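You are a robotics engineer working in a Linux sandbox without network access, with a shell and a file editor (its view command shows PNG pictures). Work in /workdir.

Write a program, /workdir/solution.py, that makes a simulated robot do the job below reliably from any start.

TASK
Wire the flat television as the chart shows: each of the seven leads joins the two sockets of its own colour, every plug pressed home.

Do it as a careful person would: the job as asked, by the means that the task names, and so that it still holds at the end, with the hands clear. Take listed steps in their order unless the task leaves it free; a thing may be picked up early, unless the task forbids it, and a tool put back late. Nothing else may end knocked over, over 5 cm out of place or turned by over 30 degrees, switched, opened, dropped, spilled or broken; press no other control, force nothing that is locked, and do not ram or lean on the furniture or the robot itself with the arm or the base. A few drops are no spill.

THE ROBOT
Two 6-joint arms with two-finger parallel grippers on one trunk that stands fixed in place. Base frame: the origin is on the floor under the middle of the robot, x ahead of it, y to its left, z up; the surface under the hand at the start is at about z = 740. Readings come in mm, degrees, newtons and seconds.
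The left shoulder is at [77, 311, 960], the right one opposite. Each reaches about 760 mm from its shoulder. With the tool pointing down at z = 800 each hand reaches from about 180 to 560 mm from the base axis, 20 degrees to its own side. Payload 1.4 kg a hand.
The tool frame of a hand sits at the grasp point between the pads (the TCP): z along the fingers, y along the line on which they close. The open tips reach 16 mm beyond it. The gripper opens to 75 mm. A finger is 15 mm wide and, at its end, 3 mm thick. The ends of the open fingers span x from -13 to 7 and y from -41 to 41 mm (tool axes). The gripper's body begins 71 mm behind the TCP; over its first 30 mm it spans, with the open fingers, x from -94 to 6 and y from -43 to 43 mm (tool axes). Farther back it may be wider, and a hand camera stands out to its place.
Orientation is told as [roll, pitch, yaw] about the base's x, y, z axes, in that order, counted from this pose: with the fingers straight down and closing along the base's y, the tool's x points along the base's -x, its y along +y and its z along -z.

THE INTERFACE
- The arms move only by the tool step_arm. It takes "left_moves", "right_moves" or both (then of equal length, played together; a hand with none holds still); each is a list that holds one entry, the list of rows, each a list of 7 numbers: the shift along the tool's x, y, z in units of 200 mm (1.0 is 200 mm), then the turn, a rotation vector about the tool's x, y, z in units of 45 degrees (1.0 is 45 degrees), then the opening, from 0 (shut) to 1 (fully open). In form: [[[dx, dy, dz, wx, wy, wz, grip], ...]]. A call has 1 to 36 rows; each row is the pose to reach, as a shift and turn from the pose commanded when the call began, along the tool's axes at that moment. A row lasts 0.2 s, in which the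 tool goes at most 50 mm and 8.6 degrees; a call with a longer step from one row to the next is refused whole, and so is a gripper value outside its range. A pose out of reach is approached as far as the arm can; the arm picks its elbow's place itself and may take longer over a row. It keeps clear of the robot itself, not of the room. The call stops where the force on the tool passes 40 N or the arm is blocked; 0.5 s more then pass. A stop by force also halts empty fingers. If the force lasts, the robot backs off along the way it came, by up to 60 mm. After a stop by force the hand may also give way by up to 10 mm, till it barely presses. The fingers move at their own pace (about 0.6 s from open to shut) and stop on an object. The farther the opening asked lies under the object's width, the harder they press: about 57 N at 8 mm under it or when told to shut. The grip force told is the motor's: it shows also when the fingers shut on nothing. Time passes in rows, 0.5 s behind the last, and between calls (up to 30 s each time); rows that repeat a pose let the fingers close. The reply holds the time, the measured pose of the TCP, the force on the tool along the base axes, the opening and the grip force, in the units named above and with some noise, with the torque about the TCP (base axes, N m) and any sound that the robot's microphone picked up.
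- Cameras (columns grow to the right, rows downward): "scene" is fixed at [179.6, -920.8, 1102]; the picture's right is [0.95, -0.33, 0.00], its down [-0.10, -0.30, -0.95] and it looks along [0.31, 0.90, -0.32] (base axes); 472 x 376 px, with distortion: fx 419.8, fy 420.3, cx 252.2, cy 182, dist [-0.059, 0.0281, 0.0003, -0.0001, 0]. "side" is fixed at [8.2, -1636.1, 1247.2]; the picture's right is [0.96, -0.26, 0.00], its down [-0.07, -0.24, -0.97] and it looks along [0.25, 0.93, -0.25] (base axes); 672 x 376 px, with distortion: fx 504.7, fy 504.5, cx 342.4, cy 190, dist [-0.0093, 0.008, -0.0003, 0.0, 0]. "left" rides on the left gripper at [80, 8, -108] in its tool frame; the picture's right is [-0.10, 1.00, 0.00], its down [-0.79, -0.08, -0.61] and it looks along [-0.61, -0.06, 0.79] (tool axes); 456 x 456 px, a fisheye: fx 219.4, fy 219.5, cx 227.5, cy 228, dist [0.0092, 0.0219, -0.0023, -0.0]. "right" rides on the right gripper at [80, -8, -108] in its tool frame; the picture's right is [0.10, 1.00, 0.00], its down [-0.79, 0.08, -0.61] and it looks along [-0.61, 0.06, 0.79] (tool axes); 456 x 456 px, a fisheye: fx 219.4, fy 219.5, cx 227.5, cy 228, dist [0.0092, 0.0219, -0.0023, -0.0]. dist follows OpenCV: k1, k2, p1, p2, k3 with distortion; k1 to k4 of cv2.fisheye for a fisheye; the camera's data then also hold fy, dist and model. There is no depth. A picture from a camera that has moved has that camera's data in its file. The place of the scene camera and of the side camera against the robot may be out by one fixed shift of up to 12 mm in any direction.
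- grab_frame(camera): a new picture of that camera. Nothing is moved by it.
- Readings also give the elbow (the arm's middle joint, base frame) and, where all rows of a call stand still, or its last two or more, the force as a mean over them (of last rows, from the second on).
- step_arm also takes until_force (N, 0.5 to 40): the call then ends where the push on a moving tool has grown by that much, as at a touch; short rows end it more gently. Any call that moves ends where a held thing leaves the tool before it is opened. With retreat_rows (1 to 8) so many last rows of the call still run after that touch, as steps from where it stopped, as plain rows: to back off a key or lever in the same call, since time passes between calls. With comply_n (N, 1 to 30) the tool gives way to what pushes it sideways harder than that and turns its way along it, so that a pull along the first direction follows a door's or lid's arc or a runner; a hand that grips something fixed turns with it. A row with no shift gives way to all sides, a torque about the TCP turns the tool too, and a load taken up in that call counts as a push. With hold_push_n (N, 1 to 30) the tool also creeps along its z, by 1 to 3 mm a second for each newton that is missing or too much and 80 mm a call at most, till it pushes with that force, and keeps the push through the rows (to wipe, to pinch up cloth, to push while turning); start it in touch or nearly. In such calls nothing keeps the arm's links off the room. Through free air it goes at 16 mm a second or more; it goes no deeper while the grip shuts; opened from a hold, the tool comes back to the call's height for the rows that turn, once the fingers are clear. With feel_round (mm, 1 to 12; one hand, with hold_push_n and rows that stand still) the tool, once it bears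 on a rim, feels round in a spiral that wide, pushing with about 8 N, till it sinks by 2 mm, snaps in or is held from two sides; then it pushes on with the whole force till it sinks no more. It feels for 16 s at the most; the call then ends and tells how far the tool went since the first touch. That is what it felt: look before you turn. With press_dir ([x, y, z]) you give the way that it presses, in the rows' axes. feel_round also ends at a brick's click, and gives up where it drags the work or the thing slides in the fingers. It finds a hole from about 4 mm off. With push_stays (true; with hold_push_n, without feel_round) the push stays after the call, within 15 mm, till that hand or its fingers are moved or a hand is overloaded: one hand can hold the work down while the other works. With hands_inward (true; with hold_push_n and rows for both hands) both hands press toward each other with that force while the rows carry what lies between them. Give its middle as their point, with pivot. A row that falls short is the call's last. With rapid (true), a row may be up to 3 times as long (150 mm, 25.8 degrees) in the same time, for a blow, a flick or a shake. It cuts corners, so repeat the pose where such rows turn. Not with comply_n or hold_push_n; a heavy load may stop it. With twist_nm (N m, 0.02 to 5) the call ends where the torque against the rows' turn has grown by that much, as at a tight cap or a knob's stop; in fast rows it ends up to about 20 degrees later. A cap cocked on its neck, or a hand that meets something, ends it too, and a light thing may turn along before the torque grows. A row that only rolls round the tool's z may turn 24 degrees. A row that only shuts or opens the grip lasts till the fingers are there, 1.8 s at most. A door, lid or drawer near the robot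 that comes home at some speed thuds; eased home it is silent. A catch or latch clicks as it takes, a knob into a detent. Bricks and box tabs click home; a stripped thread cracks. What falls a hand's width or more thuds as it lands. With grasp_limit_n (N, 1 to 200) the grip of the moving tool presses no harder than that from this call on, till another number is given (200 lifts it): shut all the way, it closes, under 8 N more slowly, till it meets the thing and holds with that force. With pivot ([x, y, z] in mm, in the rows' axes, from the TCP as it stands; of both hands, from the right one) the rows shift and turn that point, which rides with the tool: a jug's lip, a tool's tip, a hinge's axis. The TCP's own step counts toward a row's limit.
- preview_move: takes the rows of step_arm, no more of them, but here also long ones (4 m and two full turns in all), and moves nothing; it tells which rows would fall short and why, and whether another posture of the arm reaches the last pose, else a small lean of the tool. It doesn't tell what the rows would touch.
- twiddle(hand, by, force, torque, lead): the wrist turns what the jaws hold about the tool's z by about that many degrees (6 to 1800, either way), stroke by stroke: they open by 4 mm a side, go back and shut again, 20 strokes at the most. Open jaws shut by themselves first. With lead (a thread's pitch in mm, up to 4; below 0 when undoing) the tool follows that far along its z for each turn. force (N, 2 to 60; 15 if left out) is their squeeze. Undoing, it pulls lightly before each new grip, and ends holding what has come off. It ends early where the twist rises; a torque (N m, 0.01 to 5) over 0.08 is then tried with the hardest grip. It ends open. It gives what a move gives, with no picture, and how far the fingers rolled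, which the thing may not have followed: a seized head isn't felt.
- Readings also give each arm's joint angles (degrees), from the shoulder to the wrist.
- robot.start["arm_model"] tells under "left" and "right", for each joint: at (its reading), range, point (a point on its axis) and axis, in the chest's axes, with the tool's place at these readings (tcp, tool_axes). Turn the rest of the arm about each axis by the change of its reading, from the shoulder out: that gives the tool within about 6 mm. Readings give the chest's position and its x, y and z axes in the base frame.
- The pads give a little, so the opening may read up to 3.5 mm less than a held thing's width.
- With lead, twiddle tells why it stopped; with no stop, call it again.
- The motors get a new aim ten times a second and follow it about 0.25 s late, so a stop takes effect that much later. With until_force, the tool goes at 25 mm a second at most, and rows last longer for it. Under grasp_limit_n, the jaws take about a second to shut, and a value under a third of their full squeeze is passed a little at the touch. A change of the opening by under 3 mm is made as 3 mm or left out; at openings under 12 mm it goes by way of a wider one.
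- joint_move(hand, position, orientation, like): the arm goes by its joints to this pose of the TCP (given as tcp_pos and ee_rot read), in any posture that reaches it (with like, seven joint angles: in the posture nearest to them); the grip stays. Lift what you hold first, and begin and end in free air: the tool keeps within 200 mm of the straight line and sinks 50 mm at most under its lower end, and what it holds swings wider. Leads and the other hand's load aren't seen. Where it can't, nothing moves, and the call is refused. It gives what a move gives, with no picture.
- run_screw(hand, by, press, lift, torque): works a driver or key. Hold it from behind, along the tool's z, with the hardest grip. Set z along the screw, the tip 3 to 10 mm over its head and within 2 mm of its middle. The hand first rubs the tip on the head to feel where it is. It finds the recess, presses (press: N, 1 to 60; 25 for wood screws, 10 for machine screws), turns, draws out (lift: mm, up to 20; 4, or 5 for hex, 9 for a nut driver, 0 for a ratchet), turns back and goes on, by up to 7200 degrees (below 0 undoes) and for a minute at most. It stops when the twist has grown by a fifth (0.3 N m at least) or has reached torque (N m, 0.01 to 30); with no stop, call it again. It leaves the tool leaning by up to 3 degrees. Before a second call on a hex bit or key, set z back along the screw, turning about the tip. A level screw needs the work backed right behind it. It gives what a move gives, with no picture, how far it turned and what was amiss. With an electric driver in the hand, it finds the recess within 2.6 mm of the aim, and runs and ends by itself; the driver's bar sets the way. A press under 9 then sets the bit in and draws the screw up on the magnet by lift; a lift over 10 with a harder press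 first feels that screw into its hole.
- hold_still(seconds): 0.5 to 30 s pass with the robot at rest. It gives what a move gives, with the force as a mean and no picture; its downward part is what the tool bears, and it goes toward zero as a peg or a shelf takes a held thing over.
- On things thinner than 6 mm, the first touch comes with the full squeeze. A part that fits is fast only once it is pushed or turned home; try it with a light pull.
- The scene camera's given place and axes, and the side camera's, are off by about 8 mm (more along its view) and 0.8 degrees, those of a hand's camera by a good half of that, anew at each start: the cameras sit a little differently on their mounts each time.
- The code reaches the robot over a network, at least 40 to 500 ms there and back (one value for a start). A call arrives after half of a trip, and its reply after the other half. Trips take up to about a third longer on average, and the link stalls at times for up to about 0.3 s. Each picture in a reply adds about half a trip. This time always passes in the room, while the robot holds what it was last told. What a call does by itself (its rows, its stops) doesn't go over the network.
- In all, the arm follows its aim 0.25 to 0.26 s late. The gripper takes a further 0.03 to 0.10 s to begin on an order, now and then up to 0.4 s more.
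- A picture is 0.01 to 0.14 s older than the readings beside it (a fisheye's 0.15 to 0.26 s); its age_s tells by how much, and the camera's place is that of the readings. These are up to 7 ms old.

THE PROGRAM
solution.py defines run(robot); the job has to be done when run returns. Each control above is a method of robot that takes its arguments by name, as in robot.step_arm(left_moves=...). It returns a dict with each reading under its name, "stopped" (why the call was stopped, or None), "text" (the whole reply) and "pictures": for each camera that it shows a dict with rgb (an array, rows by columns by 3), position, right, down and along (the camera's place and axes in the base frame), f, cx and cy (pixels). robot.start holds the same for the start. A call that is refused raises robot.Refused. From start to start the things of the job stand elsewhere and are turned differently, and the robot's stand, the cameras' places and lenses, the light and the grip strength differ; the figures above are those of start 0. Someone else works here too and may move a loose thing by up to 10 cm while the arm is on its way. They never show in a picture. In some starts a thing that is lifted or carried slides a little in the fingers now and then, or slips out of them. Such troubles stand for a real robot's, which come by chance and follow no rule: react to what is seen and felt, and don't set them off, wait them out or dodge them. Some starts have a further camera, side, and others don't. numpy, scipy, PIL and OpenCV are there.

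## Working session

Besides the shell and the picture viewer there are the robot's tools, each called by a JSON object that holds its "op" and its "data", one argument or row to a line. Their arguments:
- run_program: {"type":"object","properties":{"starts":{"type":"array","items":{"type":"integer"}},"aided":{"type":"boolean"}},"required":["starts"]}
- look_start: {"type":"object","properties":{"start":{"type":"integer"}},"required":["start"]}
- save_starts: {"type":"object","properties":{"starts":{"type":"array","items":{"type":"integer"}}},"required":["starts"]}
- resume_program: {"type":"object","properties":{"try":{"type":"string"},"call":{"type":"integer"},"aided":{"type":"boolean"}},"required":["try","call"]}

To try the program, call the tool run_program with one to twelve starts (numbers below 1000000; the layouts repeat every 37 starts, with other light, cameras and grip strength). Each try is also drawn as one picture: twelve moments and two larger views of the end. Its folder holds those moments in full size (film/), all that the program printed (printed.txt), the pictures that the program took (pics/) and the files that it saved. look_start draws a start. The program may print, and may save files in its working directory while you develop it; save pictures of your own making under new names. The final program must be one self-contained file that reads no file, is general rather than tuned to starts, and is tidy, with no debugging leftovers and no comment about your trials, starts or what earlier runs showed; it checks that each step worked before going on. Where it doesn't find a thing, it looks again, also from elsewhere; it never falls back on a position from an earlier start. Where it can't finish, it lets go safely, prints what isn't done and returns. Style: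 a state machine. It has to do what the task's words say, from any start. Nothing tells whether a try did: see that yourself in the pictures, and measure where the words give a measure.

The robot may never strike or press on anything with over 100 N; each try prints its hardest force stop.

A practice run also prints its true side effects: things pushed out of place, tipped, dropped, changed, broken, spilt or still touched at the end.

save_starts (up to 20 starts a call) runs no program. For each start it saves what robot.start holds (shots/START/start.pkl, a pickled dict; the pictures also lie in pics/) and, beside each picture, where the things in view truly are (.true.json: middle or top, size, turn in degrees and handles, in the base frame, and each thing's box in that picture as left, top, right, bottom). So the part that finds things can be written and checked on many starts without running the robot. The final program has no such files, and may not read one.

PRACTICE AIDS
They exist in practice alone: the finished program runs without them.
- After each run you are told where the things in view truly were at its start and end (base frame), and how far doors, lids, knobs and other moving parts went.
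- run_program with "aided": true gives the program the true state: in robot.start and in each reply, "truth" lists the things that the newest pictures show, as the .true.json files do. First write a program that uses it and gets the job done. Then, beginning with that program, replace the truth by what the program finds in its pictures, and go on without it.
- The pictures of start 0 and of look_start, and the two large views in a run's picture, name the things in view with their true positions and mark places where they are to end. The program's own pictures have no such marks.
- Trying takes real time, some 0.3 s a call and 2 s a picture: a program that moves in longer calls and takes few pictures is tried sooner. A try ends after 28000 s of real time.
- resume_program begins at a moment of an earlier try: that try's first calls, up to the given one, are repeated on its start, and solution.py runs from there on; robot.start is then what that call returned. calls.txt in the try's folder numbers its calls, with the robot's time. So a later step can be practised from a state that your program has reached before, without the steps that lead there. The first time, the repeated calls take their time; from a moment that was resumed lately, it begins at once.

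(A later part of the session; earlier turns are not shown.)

```bash
cd /workdir && cat src/c_plan.py
```

```text
# ---------------------------------------------------------------- planning

# Balls (x, y, z, radius) that stand for a hand; a finger's y counts from its pad.
FINGER_BALLS = np.array([(3, 2, 12, 4), (-4, 2, 11, 4), (2, 3, 0, 5), (-14, 3, -1, 5), (0, 6, -17, 7), (-28, 6, -18, 7),
                         (-4, 10, -38, 11), (-46, 9, -40, 10), (-7, 14, -60, 15), (-45, 14, -60, 15), (-78, 12, -62, 14)])
BODY_BALLS = np.array([*((x, y, -86, 19) for x in (-77, -44, -11) for y in (-26, 26)), (-44, 0, -122, 34),
                       (10, 0, -128, 9), (35, 0, -128, 9), (60, 0, -128, 9), (90, 0, -125, 21)])
RADII = np.r_[FINGER_BALLS[:, 3].repeat(2), BODY_BALLS[:, 3], 40, 38, 45, 42, 42, 45, 50, 45]
FINGERS, HAND = 2 * len(FINGER_BALLS), 2 * len(FINGER_BALLS) + len(BODY_BALLS)
CAMERA, GRIPPER_BODY = np.array([80.0, 0, -108]), ((-94, -43, -140), (6, 43, -71))
STAND = (-200, -435, 0), (168, 435, 846)


def lack(value, wanted):
    """0 where a value is as large as wanted, 1 where it is zero, and more below that."""
    return np.square(np.maximum(wanted - value, 0) / wanted)


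def optimise(cost, centre, spread, count=400):
    """The cheapest vector that random search finds round a centre, and its cost; cost takes a stack of them."""
    elite = np.array([centre])
    for width, size in ((1.2, 2 * count), *((width, count // 2) for width in (0.5, 0.3, 0.17, 0.09, 0.04))):
        noise = RANDOM.normal(size=(size, len(centre))) * RANDOM.uniform(0.2, 1.3, (size, 1))
        x = np.vstack([elite, elite[RANDOM.integers(len(elite), size=size)] + noise * width * spread])
        costs = cost(x)
        elite = x[np.argsort(costs)[:max(2, int(20 * width))]]
    return elite[0], float(costs.min())


def best_of(rate, starts, spread, count):
    """What rate tells of the cheapest vector that is found from several starts; the first thing it tells is the cost."""
    x, _ = min((optimise(lambda x: rate(x)[0], start, spread, count) for start in starts), key=lambda found: found[1])
    return [part[0] for part in rate(x[None])]


class Posture:
    """An arm at a stack of joint angles, as balls."""

    def __init__(self, hand, q, gap, margin=None):
        joints, self.tool = joint_frames(hand, q)
        self.hand, self.q = hand, q
        self.margin = np.minimum(q - JOINT_LOW, JOINT_HIGH - q).min(-1) if margin is None else margin
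        fingers = (FINGER_BALLS[:, None, :3] + [0, gap / 2, 0]) * [[1, 1, 1], [1, -1, 1]]
        (shoulder, _), (elbow, _), (knuckle, _), (wrist, axis) = joints[1:5]
        links = [wrist, wrist + 74 * SIDE[hand] * axis, *(knuckle + t * (elbow - knuckle) for t in np.linspace(0, 1, 5)),
                 (shoulder + elbow) / 2]
        self.balls = np.concatenate([put(self.tool, np.vstack([*fingers, BODY_BALLS[:, :3]])), np.stack(links, -2)], -2)
        self.root = np.stack([shoulder * [0, 0, 1] + [60, 300 * SIDE[hand], -z] for z in (70, 0)]
                             + [shoulder + t * (elbow - shoulder) for t in (0.2, 0.45, 0.7)], -2)

    @classmethod
    def at(cls, hand, pose, gap):
        q, margin = inverse(hand, pose)
        return cls(hand, q, gap, margin)

    def distance(self, points, radii, skip=0, until=None):
        """The least distance to other balls, from a range of its own."""
        own = self.balls[..., skip:until, :]
        squares = (np.square(own).sum(-1)[..., None] + np.square(points).sum(-1)[..., None, :]
                   - 2 * own @ np.swapaxes(points, -1, -2))
        return (np.sqrt(np.maximum(squares, 0)) - RADII[skip:until, None] - radii).min((-1, -2))

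    def crowding(self, other, room=35):
        """The cost of being near the other arm."""
        return 3 * lack(self.distance(other.balls, RADII), room)

    def jostling(self, other):
        """The same, for hands whose fingers are to meet."""
        return 3 * lack(np.minimum(self.distance(other.balls, RADII, FINGERS), other.distance(self.balls, RADII, FINGERS)), 25)


def cable_length(colour):
    return LEAD_LENGTH[colour] - 7 - 2 * PLUG_BACK


def cable_curve(start, out, end, back, count=9):
    """Points on a slack cable that leaves its two ends in these directions; a shorter one bends it sooner."""
    start, out, end, back = np.broadcast_arrays(start, out, end, back)
    handle = 25 + 0.3 * norm(end - start)[..., None]
    t = np.linspace(0, 1, count)[:, None]
    weights = np.hstack([(1 - t) ** 3, 3 * t * (1 - t) ** 2, 3 * t ** 2 * (1 - t), t ** 3])
    return weights @ np.stack([start, start + handle * out, end + handle * back, end], -2)


def box_distance(points, low, high):
    outside = np.maximum(np.subtract(low, points), points - high)
    return norm(np.maximum(outside, 0)) + np.minimum(outside.max(-1), 0)


class Room:
    """What stands about: the table, the robot's stand, the television with its seated plugs, and the chart."""

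    def __init__(self):
        self.tv, self.seated = tv_guess(420, 50, 0), set()

    def socket(self, colour, index):
        return self.tv @ shift(*SOCKETS[colour][index], 0)

    def local(self, points):
        return (points - place(self.tv)) @ self.tv[:3, :3]

    def off_tv(self, points):
        """How far points lie beside the television, seen from above."""
        return box_distance(self.local(points)[..., :2], (-118, -206), (138, 206))

    def on_table(self, points):
        """Whether points lie beside the television and the chart."""
        x, y, _ = np.moveaxis(self.local(points), -1, 0)
        return (self.off_tv(points) > 4) & ((x < 165) | (np.abs(y) > 300)) & (points[..., 0] < 800)

    def ground(self, points):
        """Points set down on the table or the television, as a cable drapes over the two."""
        return flat_ground(points) + (SOCKET_TOP - 13 - TABLE_Z) * ramp(self.off_tv(points), 45, 5)[..., None] * Z

    def clearance(self, points, table=True):
        local = self.local(points)
        chart = np.maximum(0.94 * (185 + 0.35 * local[..., 2] - local[..., 0]), np.abs(local[..., 1]) - 290)
        return np.minimum.reduce([points[..., 2] - TABLE_Z * table, box_distance(local, (-118, -206, -99), (138, 206, -3)), chart,
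                                  box_distance(points, *STAND), norm(points[..., :2] - [-20, 0]) - 60])

    def before_chart(self, eye, points):
        """How surely points show against the chart (0 to 1)."""
        x, y, _ = np.moveaxis(self.local(points), -1, 0)
        ahead, aside, _ = np.moveaxis(self.local(points) - self.local(eye), -1, 0)
        return ramp(np.abs(y + (230 - x) * aside / np.maximum(ahead, 1)), 380, 280)

    def plugs(self, sockets):
        return put(self.tv, [(*SOCKETS[colour][index], z) for colour, index in sockets for z in (10, 24)])

    def arches(self, sockets):
        """Points on the cables that run between these sockets."""
        ends = [put(self.tv, [(*xy, 20) for xy in SOCKETS[colour]]) for colour, index in sockets if index and (colour, 0) in sockets]
        return np.vstack([0 * Z, *(cable_curve(a, 1.4 * Z, b, 1.4 * Z)[1:-1] for a, b in ends)])

    def headroom(self, points):
        """The clearance from the wired cables as well."""
        return np.minimum(self.clearance(points), norm(points[..., None, :] - self.arches(self.seated)).min(-1))

    def tangle(self, posture, sockets, skip=0, room=28):
        """The cost of being near the plugs in these sockets and near the cables between them."""
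        if not sockets:
            return 0
        return (3 * lack(posture.distance(self.plugs(sockets), 10, skip), 12)
                + 1.2 * np.minimum(lack(posture.distance(self.arches(sockets), 3), room), 3))

    def strain(self, posture, room=30, skip=0):
        """The cost of a posture: near a joint's limit, near straight, or nearer than room to anything.

        Fingers that are at work on something are skipped, and their hand may come closer to the cables.
        """
        clearance = (self.clearance(posture.balls) - RADII)[..., skip:].min(-1)
        base = np.minimum(posture.distance(posture.root[..., :2, :] * [1, -1, 1], 60),
                          posture.distance(posture.root, np.array([60, 60, 42, 42, 42]), until=HAND))
        return (3 * lack(posture.margin, 9) + 0.5 * lack(posture.q[..., 2] - JOINT_LOW[2], 35) + 3 * lack(clearance, room)
                + 3 * lack(base, 30) + self.tangle(posture, self.seated, skip, 28 if skip else 48))


# ---------------------------------------------------------------- how plugs are held and seated

STEEP_TILT, FLAT_TILT, EASY_TILT, TONGUE_TILT = 40, 52, 64, -90
LEAN, SIDE_LEAN, HOVER = 14.0, 12.0, 100.0
BEND, PICK_GAP, PASS_GAP, TAKE_GAP = 25.0, 26.0, 36.0, 44.0
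JOINT_STIFFNESS = np.array([80.0, 80, 80, 10, 10, 10])


class Hold:
    """How a hand holds a plug: the plug's pose in the tool's frame, and the tilt of its axis against the fingers.

    A plug is seated with a hold on its body.  The other hand can take it from there by its tongue, and hand it back.
    """

    def __init__(self, plug, spoilt=False):
        self.plug, self.spoilt = plug, spoilt
        self.tilt = np.degrees(np.arctan2(plug[0, 2], plug[2, 2]))
        self.wide = abs(roll_between(turn(Y, self.tilt), plug)) < 45
        self.front = put(inv(plug), [FINGER[3]])[0, 2]
        self.part = "body" if 0 < self.tilt < 105 and self.front < 11 else None
        if self.tilt < 0 and self.front > 6.5:
            self.part = "tongue"

    @classmethod
    @cache
    def usual(cls, wide, tilt):
        slant = abs(tilt - TONGUE_TILT)
        steepness = ramp(abs(tilt), 90, FLAT_TILT)
        middle = (17 + slant / 10, 0, 7.5) if slant < 12 else (2 + 1.5 * steepness, 0, 10.5 + 2 * steepness)
        return cls(shift(middle) @ turn(Y, tilt) @ turn(Z, 0 if wide else 90))

    def squared(self, wide):
        """This hold once the pads have shut flat on the plug."""
        return Hold(shift(place(self.plug) * [1, 0, 1]) @ turn(Y, self.tilt) @ turn(Z, 0 if wide else 90))

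    def suits(self, wanted, slack=0):
        """Whether this hold does for the one that is wanted."""
        if self.spoilt or self.part != wanted.part or norm(place(inv(wanted.plug) @ self.plug)[:2]) > 7 + slack:
            return False
        if self.part == "tongue":
            return self.front < 15
        return self.wide == wanted.wide and -3 - slack < self.front < 8.5 + slack and 0.7 < self.tilt / wanted.tilt < 1.2 + slack / 20

    def fills(self, gap):
        """Whether the fingers' gap is what it should be with this hold."""
        low = (10 if self.wide else 4.2) if self.part == "tongue" else (13.6 if self.wide else 10.5)
        return low < gap < (16.8 if self.wide else 13.6)

    def outlet(self, tool):
        """Where the cable leaves the plug, and in which direction."""
        plug = tool @ self.plug
        return place(plug) - PLUG_BACK * plug[..., :3, 2], -plug[..., :3, 2]

    def draping(self, tool):
        """The cost of an attitude in which the cable has to bend far, or would come to rest on the hand."""
        up, angle = tool[..., 2, :3], np.radians(abs(self.tilt) - 10)
        clear = up @ [np.sign(self.tilt) * np.cos(angle), 0, -np.sin(angle)] + np.clip((abs(self.tilt) - FLAT_TILT) / 55, 0, 0.7)
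        return lack(clear, 0.7) + 0.15 * np.square(up[..., 1]) + 0.25 * lack(1 - self.outlet(tool)[1][..., 2], 1)

    def far(self, tool, colour):
        """The far plug's pose when it hangs free."""
        start, way = self.outlet(tool)
        angle = np.arccos(np.clip(-way[..., 2:], -1, 1))
        drop = cable_length(colour) + PLUG_BACK - 2 * BEND * (1 - np.cos(angle / 2))
        at = start + unit(way * [1, 1, 0]) * 2 * BEND * np.sin(angle / 2) - drop * Z
        rot = turn(unit(np.cross(way, -Z)), np.degrees(angle[..., 0])) @ tool @ self.plug @ turn(X, 180)
        return frame(rot[..., :3, :3], at)


@cache
def route(holds, wanted, anchored, hanging_effort, depth=5):
    """How the hands get from their holds to the wanted ones: the effort, and the first take on the way, if any.

    A take is (hand, hold, hanging): it takes the plug that hangs from the other hand, or the one in its fingers.
    """
    if all(not goal or hold and hold.suits(goal) for hold, goal in zip(holds, wanted)):
        return 0, None
    routes = [(np.inf, None)]
    for hand, own, offered, goal in zip(HANDS, holds, holds[::-1], wanted) if depth else ():
        takes, easy = [], Hold.usual(False, EASY_TILT)
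        body = goal if goal and goal.part == "body" else easy
        if offered and offered.part:
            takes += [(0.2, body if offered.part == "tongue" else Hold.usual(True, TONGUE_TILT), None)]
        if offered and not anchored:
            takes += [(0.35, easy, offered)] + [(hanging_effort, body, offered)] * bool(body.tilt > STEEP_TILT + 1)
        for effort, hold, kept in takes:
            rest = route((hold, kept)[::SIDE[hand]], wanted, anchored, hanging_effort, depth - 1)[0]
            routes.append((effort + 0.1 * bool(own) + rest, (hand, hold, bool(kept))))
    return min(routes, key=lambda way: way[0])


def pressing(hand, q, point, force):
    """How far the joints' aims have to lead for a force at a point."""
    return np.degrees(force @ jacobian(hand, q, point)[:3] / JOINT_STIFFNESS)


class Berth:
    """One way for a hand to seat a plug: the socket, the hand's heading on the television, and its tilt."""

    def __init__(self, hand, colour, index, yaw, tilt):
        self.hand, self.colour, self.index, self.yaw = hand, colour, index, yaw
        self.key, self.hold = (colour, index), Hold.usual(yaw == 0, tilt)
        self.steep = tilt < FLAT_TILT
        self.name = hand, self.key, yaw, self.steep

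    def mouth(self, tv):
        """The middle of the socket's mouth, with x along the hand's heading."""
        return tv @ shift(*SOCKETS[self.colour][self.index], 0) @ turn(Z, self.yaw)

    def plug(self, tv, tip, lean=0.0, side=0.0, spin=0.0):
        """The plug's pose with its tip here, leaning away from the hand and to the left, and spun about its axis."""
        return (self.mouth(tv) @ shift(tip) @ turn(Y, lean) @ turn(X, -side) @ DOWN
                @ turn(Z, spin + (0 if self.hold.wide else 90)) @ shift(0, 0, -PLUG_TIP))

    def seated(self, tv):
        return self.plug(tv, (SEAT_HEIGHT - PLUG_TIP) * Z)

    def postures(self, tv, side=0.0):
        """The arm with the plug home, at the socket's mouth, and above it."""
        plugs = [self.seated(tv), self.plug(tv, 3 * Z, LEAN, side), self.plug(tv, HOVER * Z, LEAN, side)]
        return Posture.at(self.hand, np.array(plugs) @ inv(self.hold.plug), 22)

    def aims(self, tv, forces, *leans):
        """The postures to which the arm is told to go for these forces, given along the mouth's axes."""
        q, mouth = inverse(self.hand, self.plug(tv, -3 * Z, *leans) @ inv(self.hold.plug))[0], self.mouth(tv)
        return Posture(self.hand, q + pressing(self.hand, q, place(mouth), np.array(forces) @ mouth[:3, :3].T), 22)

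    def refusal(self, tv, forces, *leans):
        """The cost of aims for these forces that lie beyond a joint's limit or in the robot's stand."""
        aims = self.aims(tv, forces, *leans)
        return lack(aims.margin, 4) + 2 * lack((box_distance(aims.balls, *STAND) - RADII).min(-1), 26)

    def thrust(self, tv):
        """The cost, and the force for each newton of pressing down; near the stand it has to slant away from that."""
        slants = np.linspace(0, 0.5, 11)
        forces = (slants[:, None] * X - Z) @ self.mouth(tv)[:3, :3]
        costs = self.refusal(tv, np.array([18, 28])[:, None, None] * forces).max(0) + np.square(slants)
        return costs.min(), forces[costs.argmin()]

    def cornering(self, side):
        """The forces that slide the tongue's low corner across the slot, and then along it into its corner."""
        return ((8, 3 * side, -8), (3, 8 * side, -10)) if self.hold.wide else ((3, 7 * side, -8), (9, 2 * side, -10))

    def sides(self, room):
        """The ways in which the plug can lean aside as it enters, from the best on."""
        costs = {side: room.strain(self.postures(room.tv, side), 10, FINGERS)[1] - 1e-4 * side * self.yaw
                 + self.refusal(room.tv, self.cornering(np.sign(side)), LEAN, side).max() for side in (SIDE_LEAN, -SIDE_LEAN)}
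        return [side for side in sorted(costs, key=costs.get) if costs[side] < min(costs.values()) + 0.6]

    def cost(self, room):
        return (room.strain(self.postures(room.tv), 3, FINGERS).max() + self.thrust(room.tv)[0]
                + 0.25 * self.hold.wide + 0.5 * self.steep)


def wirings(room, colour):
    """The ways to wire a lead from the cheapest on, each (cost, first berth, second berth).

    It is easier with a plug in each hand; where only one hand reaches the sockets, the other feeds it the lead.
    """
    berths = [Berth(hand, colour, index, yaw, tilt)
              for hand, index, yaw, tilt in product(HANDS, (0, 1), (-90, 0, 90), (FLAT_TILT, STEEP_TILT))]
    costs, ways = {berth: berth.cost(room) for berth in berths}, []
    for second in (berth for berth in berths if berth.key not in room.seated):
        other = colour, 1 - second.index
        ahead = unit(place(inv(second.mouth(room.tv)) @ room.socket(*other)))[0]
        cost = costs[second] + room.tangle(second.postures(room.tv), {other}).max() + 0.4 * max(0.2 - ahead, 0)
        for first in (berth for berth in berths if berth.key == other):
            if first.hand == second.hand or not (first.steep or second.steep):
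                feeding = (0.3 + 0.5 * first.steep) * (first.hand == second.hand and other not in room.seated)
                ways.append((cost + feeding + costs[first], first, second))
    return sorted(ways, key=lambda way: way[0])


def plan_order(room):
    """The leads' order, so that the hands stay clear of what is wired."""
    options = {}
    for colour in SOCKETS:
        options[colour] = []
        for cost, first, second in wirings(room, colour)[:20]:
            postures = [berth.postures(room.tv) for berth in (first, second)]
            clash = {other: sum(room.tangle(posture, {(other, 0), (other, 1)}).max() for posture in postures)
                     for other in SOCKETS if other != colour}
            options[colour].append((cost, clash))
    plans = {frozenset(): (0.0, [])}
    for _ in SOCKETS:
        longer = {}
        for done, (total, steps) in plans.items():
            for colour in (colour for colour in SOCKETS if colour not in done):
                for cost, clash in options[colour]:
                    cost += total + sum(clash[other] for other in done)
                    if cost < longer.get(done | {colour}, (np.inf,))[0]:
                        longer[done | {colour}] = cost, steps + [colour]
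        plans = longer
    return plans[frozenset(SOCKETS)][1]
```

```bash
cd /workdir && cat src/d_move.py; grep -n "^def \|^class " src/b_see.py; sed -n '/^def find_lead/,/^def lying_plug/p' src/b_see.py
```

```text
# ---------------------------------------------------------------- moving

FRICTION = np.array([0.4, 1.1, 0.8, 0.8, 0.8, 0.6])
PLAY = np.array([0.6, 0.8, 0.8, 1.5, 1.3, 2.0])
SAG = np.array([0, -0.5, -0.3, 0.2, 0, 0])
FULL_OPEN = 75.0
PARK = {hand: shift(300, 430 * SIDE[hand], 1020) @ DOWN for hand in HANDS}


class Setback(Exception):
    """A step did not work out; the state machine looks again and decides anew."""


def read_pose(reading, hand):
    rot = Rotation.from_euler("xyz", reading[hand + "_ee_rot"], degrees=True).as_matrix()
    return frame(rot, reading[hand + "_tcp_pos"]) @ DOWN


def picture_pose(picture):
    u, _, v = np.linalg.svd(np.array([picture["right"], picture["down"], picture["along"]], float).T)
    return frame(u @ v, picture["position"])


def table_colour(view):
    """The colour that a neutral grey as bright as the table has in this picture."""
    pixels = view.rgb[view.free[..., 0] > 0]
    red, blue = (pixels[:, i] / (pixels[:, 1] + 1) for i in (0, 2))
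    pixels = pixels[(red > 0.8) & (red < 1.15) & (blue > 0.78) & (blue < 1.12)]
    return np.median(pixels[pixels[:, 1] >= np.percentile(pixels[:, 1], 60)], 0) / TABLE_TINT


class Arms:
    """Both arms, commanded in joint angles, and their cameras."""

    def __init__(self, robot):
        self.robot, self.reading, self.heard = robot, robot.start, Counter()
        self.offset = {hand: np.zeros(6) for hand in HANDS}
        self.aim = {hand: self.joints(hand) for hand in HANDS}
        self.opening = {hand: FULL_OPEN for hand in HANDS}
        self.sag = {hand: SAG.copy() for hand in HANDS}
        self.mount = {hand: inv(read_pose(robot.start, hand)) @ picture_pose(robot.start["pictures"][hand])
                      for hand in HANDS}
        self.balance = {hand: np.ones(3) for hand in HANDS}

    def joints(self, hand):
        return inverse(hand, read_pose(self.reading, hand))[0] + self.offset[hand]

    def tool(self, hand):
        return forward(hand, self.joints(hand))

    def gap(self, hand):
        return self.reading[hand + "_finger_gap"]

    def correct(self, offsets):
        """From now on, count each arm's joint angles with these offsets to its readings."""
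        for hand in HANDS:
            self.aim[hand] = self.aim[hand] + offsets[hand] - self.offset[hand]
        self.offset = offsets

    def call(self, control, **arguments):
        """Use one of the robot's controls, and note the sounds that its reply tells of."""
        reply = getattr(self.robot, control)(**arguments)
        lines = [line for line in reply["text"].split("\n") if "heard" in line]
        self.heard.update(sound for line in lines for sound in ("snap", "pop") if sound in line)
        return reply

    def look(self, hand):
        self.picture = self.call("grab_frame", camera=hand)["pictures"][hand]
        return View(self.picture, self.tool(hand), self.mount[hand], self.gap(hand), self.balance[hand])

    def calibrate(self, hand):
        """Find a camera's colour cast and its place on the hand; it has to look at the table."""
        self.balance[hand] = np.ones(3)
        self.balance[hand] = table_colour(self.look(hand))
        view = View(self.picture, self.tool(hand), self.mount[hand], self.gap(hand), self.balance[hand])
        mount, found = calibrate_mount(view, self.mount[hand])
        if found > 0.6:
            self.mount[hand] = mount
        return found > 0.6

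    def jump(self, hand, pose):
        """Go to a pose, as the readings count it, by an absolute command, which later steps count from."""
        angles = Rotation.from_matrix((pose @ DOWN)[:3, :3]).as_euler("xyz", degrees=True)
        self.reading = self.call("joint_move", hand=hand, position=place(pose).tolist(), orientation=angles.tolist(),
                                 like=list(self.reading[hand + "_joint angles"]))
        self.aim[hand] = inverse(hand, pose)[0] + self.offset[hand]

    def pin(self, hand, q):
        """Aim an arm anew at joint angles close to its own, since a move that was cut short leaves the aims unknown."""
        self.aim[hand] = self.joints(hand)
        with suppress(self.robot.Refused):
            self.jump(hand, forward(hand, np.clip(q - self.offset[hand], JOINT_LOW + 2, JOINT_HIGH - 2)))

    def play(self, rows, firm=False):
        """Send rows of joint aims, equally many for each hand named; a firm move may be cut short."""
        for first in range(0, len(next(iter(rows.values()))), 36):
            moves, last = {}, {}
            for hand, aims in rows.items():
                aims = np.clip(aims[first:first + 36] - self.offset[hand], JOINT_LOW + 1, JOINT_HIGH - 1)
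                steps = inv(forward(hand, self.aim[hand] - self.offset[hand])) @ forward(hand, aims)
                moves[hand + "_moves"] = [[[*map(float, untwist(step) / ([200] * 3 + [45] * 3)),
                                            self.opening[hand] / FULL_OPEN] for step in steps]]
                last[hand] = aims[-1] + self.offset[hand]
            self.reading = self.call("step_arm", **moves)
            self.aim.update(last)
            stopped = self.reading["stopped"] or "hand out of reach" in self.reading["text"] and "out of reach"
            if stopped:
                for hand in HANDS:
                    self.pin(hand, self.joints(hand) if hand in rows else self.aim[hand])
                if firm and "left the tool" not in stopped and "other arm" not in stopped:
                    return
                raise Setback(f"a move was stopped ({stopped})")

    def sweep(self, stations, step=36.0, hold=1, firm=False):
        """Pass through joint angles, in step for the hands named, in rows that the robot accepts."""
        rows = {hand: [self.aim[hand]] for hand in stations}
        for goals in zip(*stations.values()):
            goals, count = {hand: goal + self.sag[hand] for hand, goal in zip(stations, goals)}, 1
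            for hand, goal in goals.items():
                poses = forward(hand, np.linspace(rows[hand][-1], goal, 5))
                hops = np.array([untwist(hop) for hop in inv(poses[:-1]) @ poses[1:]])
                count = max(count, np.ceil(4 * max(norm(hops[:, :3]).max() / step, norm(hops[:, 3:]).max() / 7.6)))
            for hand, goal in goals.items():
                rows[hand] += list(np.linspace(rows[hand][-1], goal, int(count) + 1)[1:])
        self.play({hand: aims[1:] + aims[-1:] * hold for hand, aims in rows.items()}, firm)

    def glide(self, hand, *poses, step=25.0):
        self.sweep({hand: list(inverse(hand, np.array(poses))[0])}, step, firm=True)

    def run_up(self, hand, pose, start):
        """The joint steps from a pose back to a start, each long enough to take up the joint's play."""
        away = inverse(hand, start)[0] - inverse(hand, pose)[0]
        return np.where(away < 0, -1, 1) * np.maximum(np.abs(away), PLAY)

    def close_in(self, hand, pose, away):
        """Reach a pose closely: back off, then creep up, so that friction acts the same way each time."""
        goal, drag = inverse(hand, pose)[0], -np.sign(away) * FRICTION
        creep = [goal + drag + away * share for share in (0.85, 0.6, 0.38, 0.2, 0.08, 0)]
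        self.sweep({hand: [goal + away - drag] * 2 + creep}, 20, hold=2)
        self.sag[hand] = np.clip(self.sag[hand] + 0.6 * (goal - self.joints(hand)), SAG - 2.5 * PLAY, SAG + 2.5 * PLAY)

    def push(self, hand, *stages):
        """Lead the soft joints beyond poses, so that the hand presses; a stage is (pose, point, force, rows)."""
        aims = [self.aim[hand] - self.sag[hand]]
        for pose, point, force, rows in stages:
            q = inverse(hand, pose)[0]
            aims += list(np.linspace(aims[-1], q + pressing(hand, q, point, force), rows + 1)[1:])
        self.sweep({hand: aims[1:]}, hold=2, firm=True)

    def grip(self, hand, opening):
        self.opening[hand] = opening
        self.play({hand: [self.aim[hand]] * 6})


16:def sample(image, uv, channel=None):
28:def ramp(x, low, high):
32:def colour_cues(rgb):
44:class View:
175:def finger_outline(gap, side, root=False):
180:def along_line(corners, step):
190:def calibrate_mount(view, nominal):
206:def finger_probes(view, tool, gap):
223:def find_hands(views, skew, slack):
241:class Boxes:
320:def tv_guess(x, y, yaw):
324:def find_tv(view, guess, slack):
331:def track_tv(view, prior, slack, tilt):
349:def roll_between(a, b):
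354:def plug_faces(eye):
365:class PlugPatch:
446:def spaced(spread, step, most=np.inf):
451:class PlugScan:
490:def receded(view, plug, sign=1):
496:def find_plug(view, colour, prior, spread):
523:def axis_plane(view, plug):
528:def is_plugged(view, colour, socket):
538:def fit_offsets(sightings, tv):
555:def level(angle):
561:def colour_at(view, colour, points):
566:def plug_likeness(view, colour, points):
579:def cable_likeness(view, colour, points, across):
593:def flat_ground(points):
597:def trace_cable(view, colour, plug, whole, ground):
621:def find_lead(view, colour, allowed, ground=flat_ground, whole=True, decoys=()):
647:def lying_plug(path):
652:def clutter(view, colour, points):
def find_lead(view, colour, allowed, ground=flat_ground, whole=True, decoys=()):
    """A lying lead's course from a plug on, and its score.

    allowed(points) tells where it may lie, and ground(points) sets points down on what lies under them.
    It starts within an arm's reach, and not at one of the decoys, which proved to be something else.
    """
    grid = np.stack(np.meshgrid(np.arange(130, 800, 3.0), np.arange(-700, 740, 3.0), 0, indexing="ij"), -1)
    grid = ground(grid[:, :, 0]) + 9 * Z
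    smooth = ndimage.uniform_filter(colour_at(view, colour, grid), 3)
    spots = grid[(smooth > ndimage.uniform_filter(smooth, 13) + 0.06) & allowed(grid)]
    likeness = plug_likeness(view, colour, spots) * (np.hypot(spots[:, 0] - 60, np.abs(spots[:, 1]) - 300) < 590)
    for decoy in decoys:
        likeness = likeness * (norm(spots - decoy) > 25)
    best = None, 0.0
    for _ in range(5):
        if likeness.max(initial=0) < 0.3 or best[1] > 0.9:
            break
        near = norm(spots - spots[np.argmax(likeness)])
        plug = np.average(spots[near < 16], 0, likeness[near < 16] ** 3)
        path, score = trace_cable(view, colour, plug, whole, ground)
        score *= (0.6 + 0.4 * likeness.max()) * (0.7 + 0.3 * allowed(path).mean() if whole else 1)
        best = max(best, (path, score), key=lambda found: found[1])
        likeness = likeness * (near > 20)
    return best


def lying_plug(path):
```

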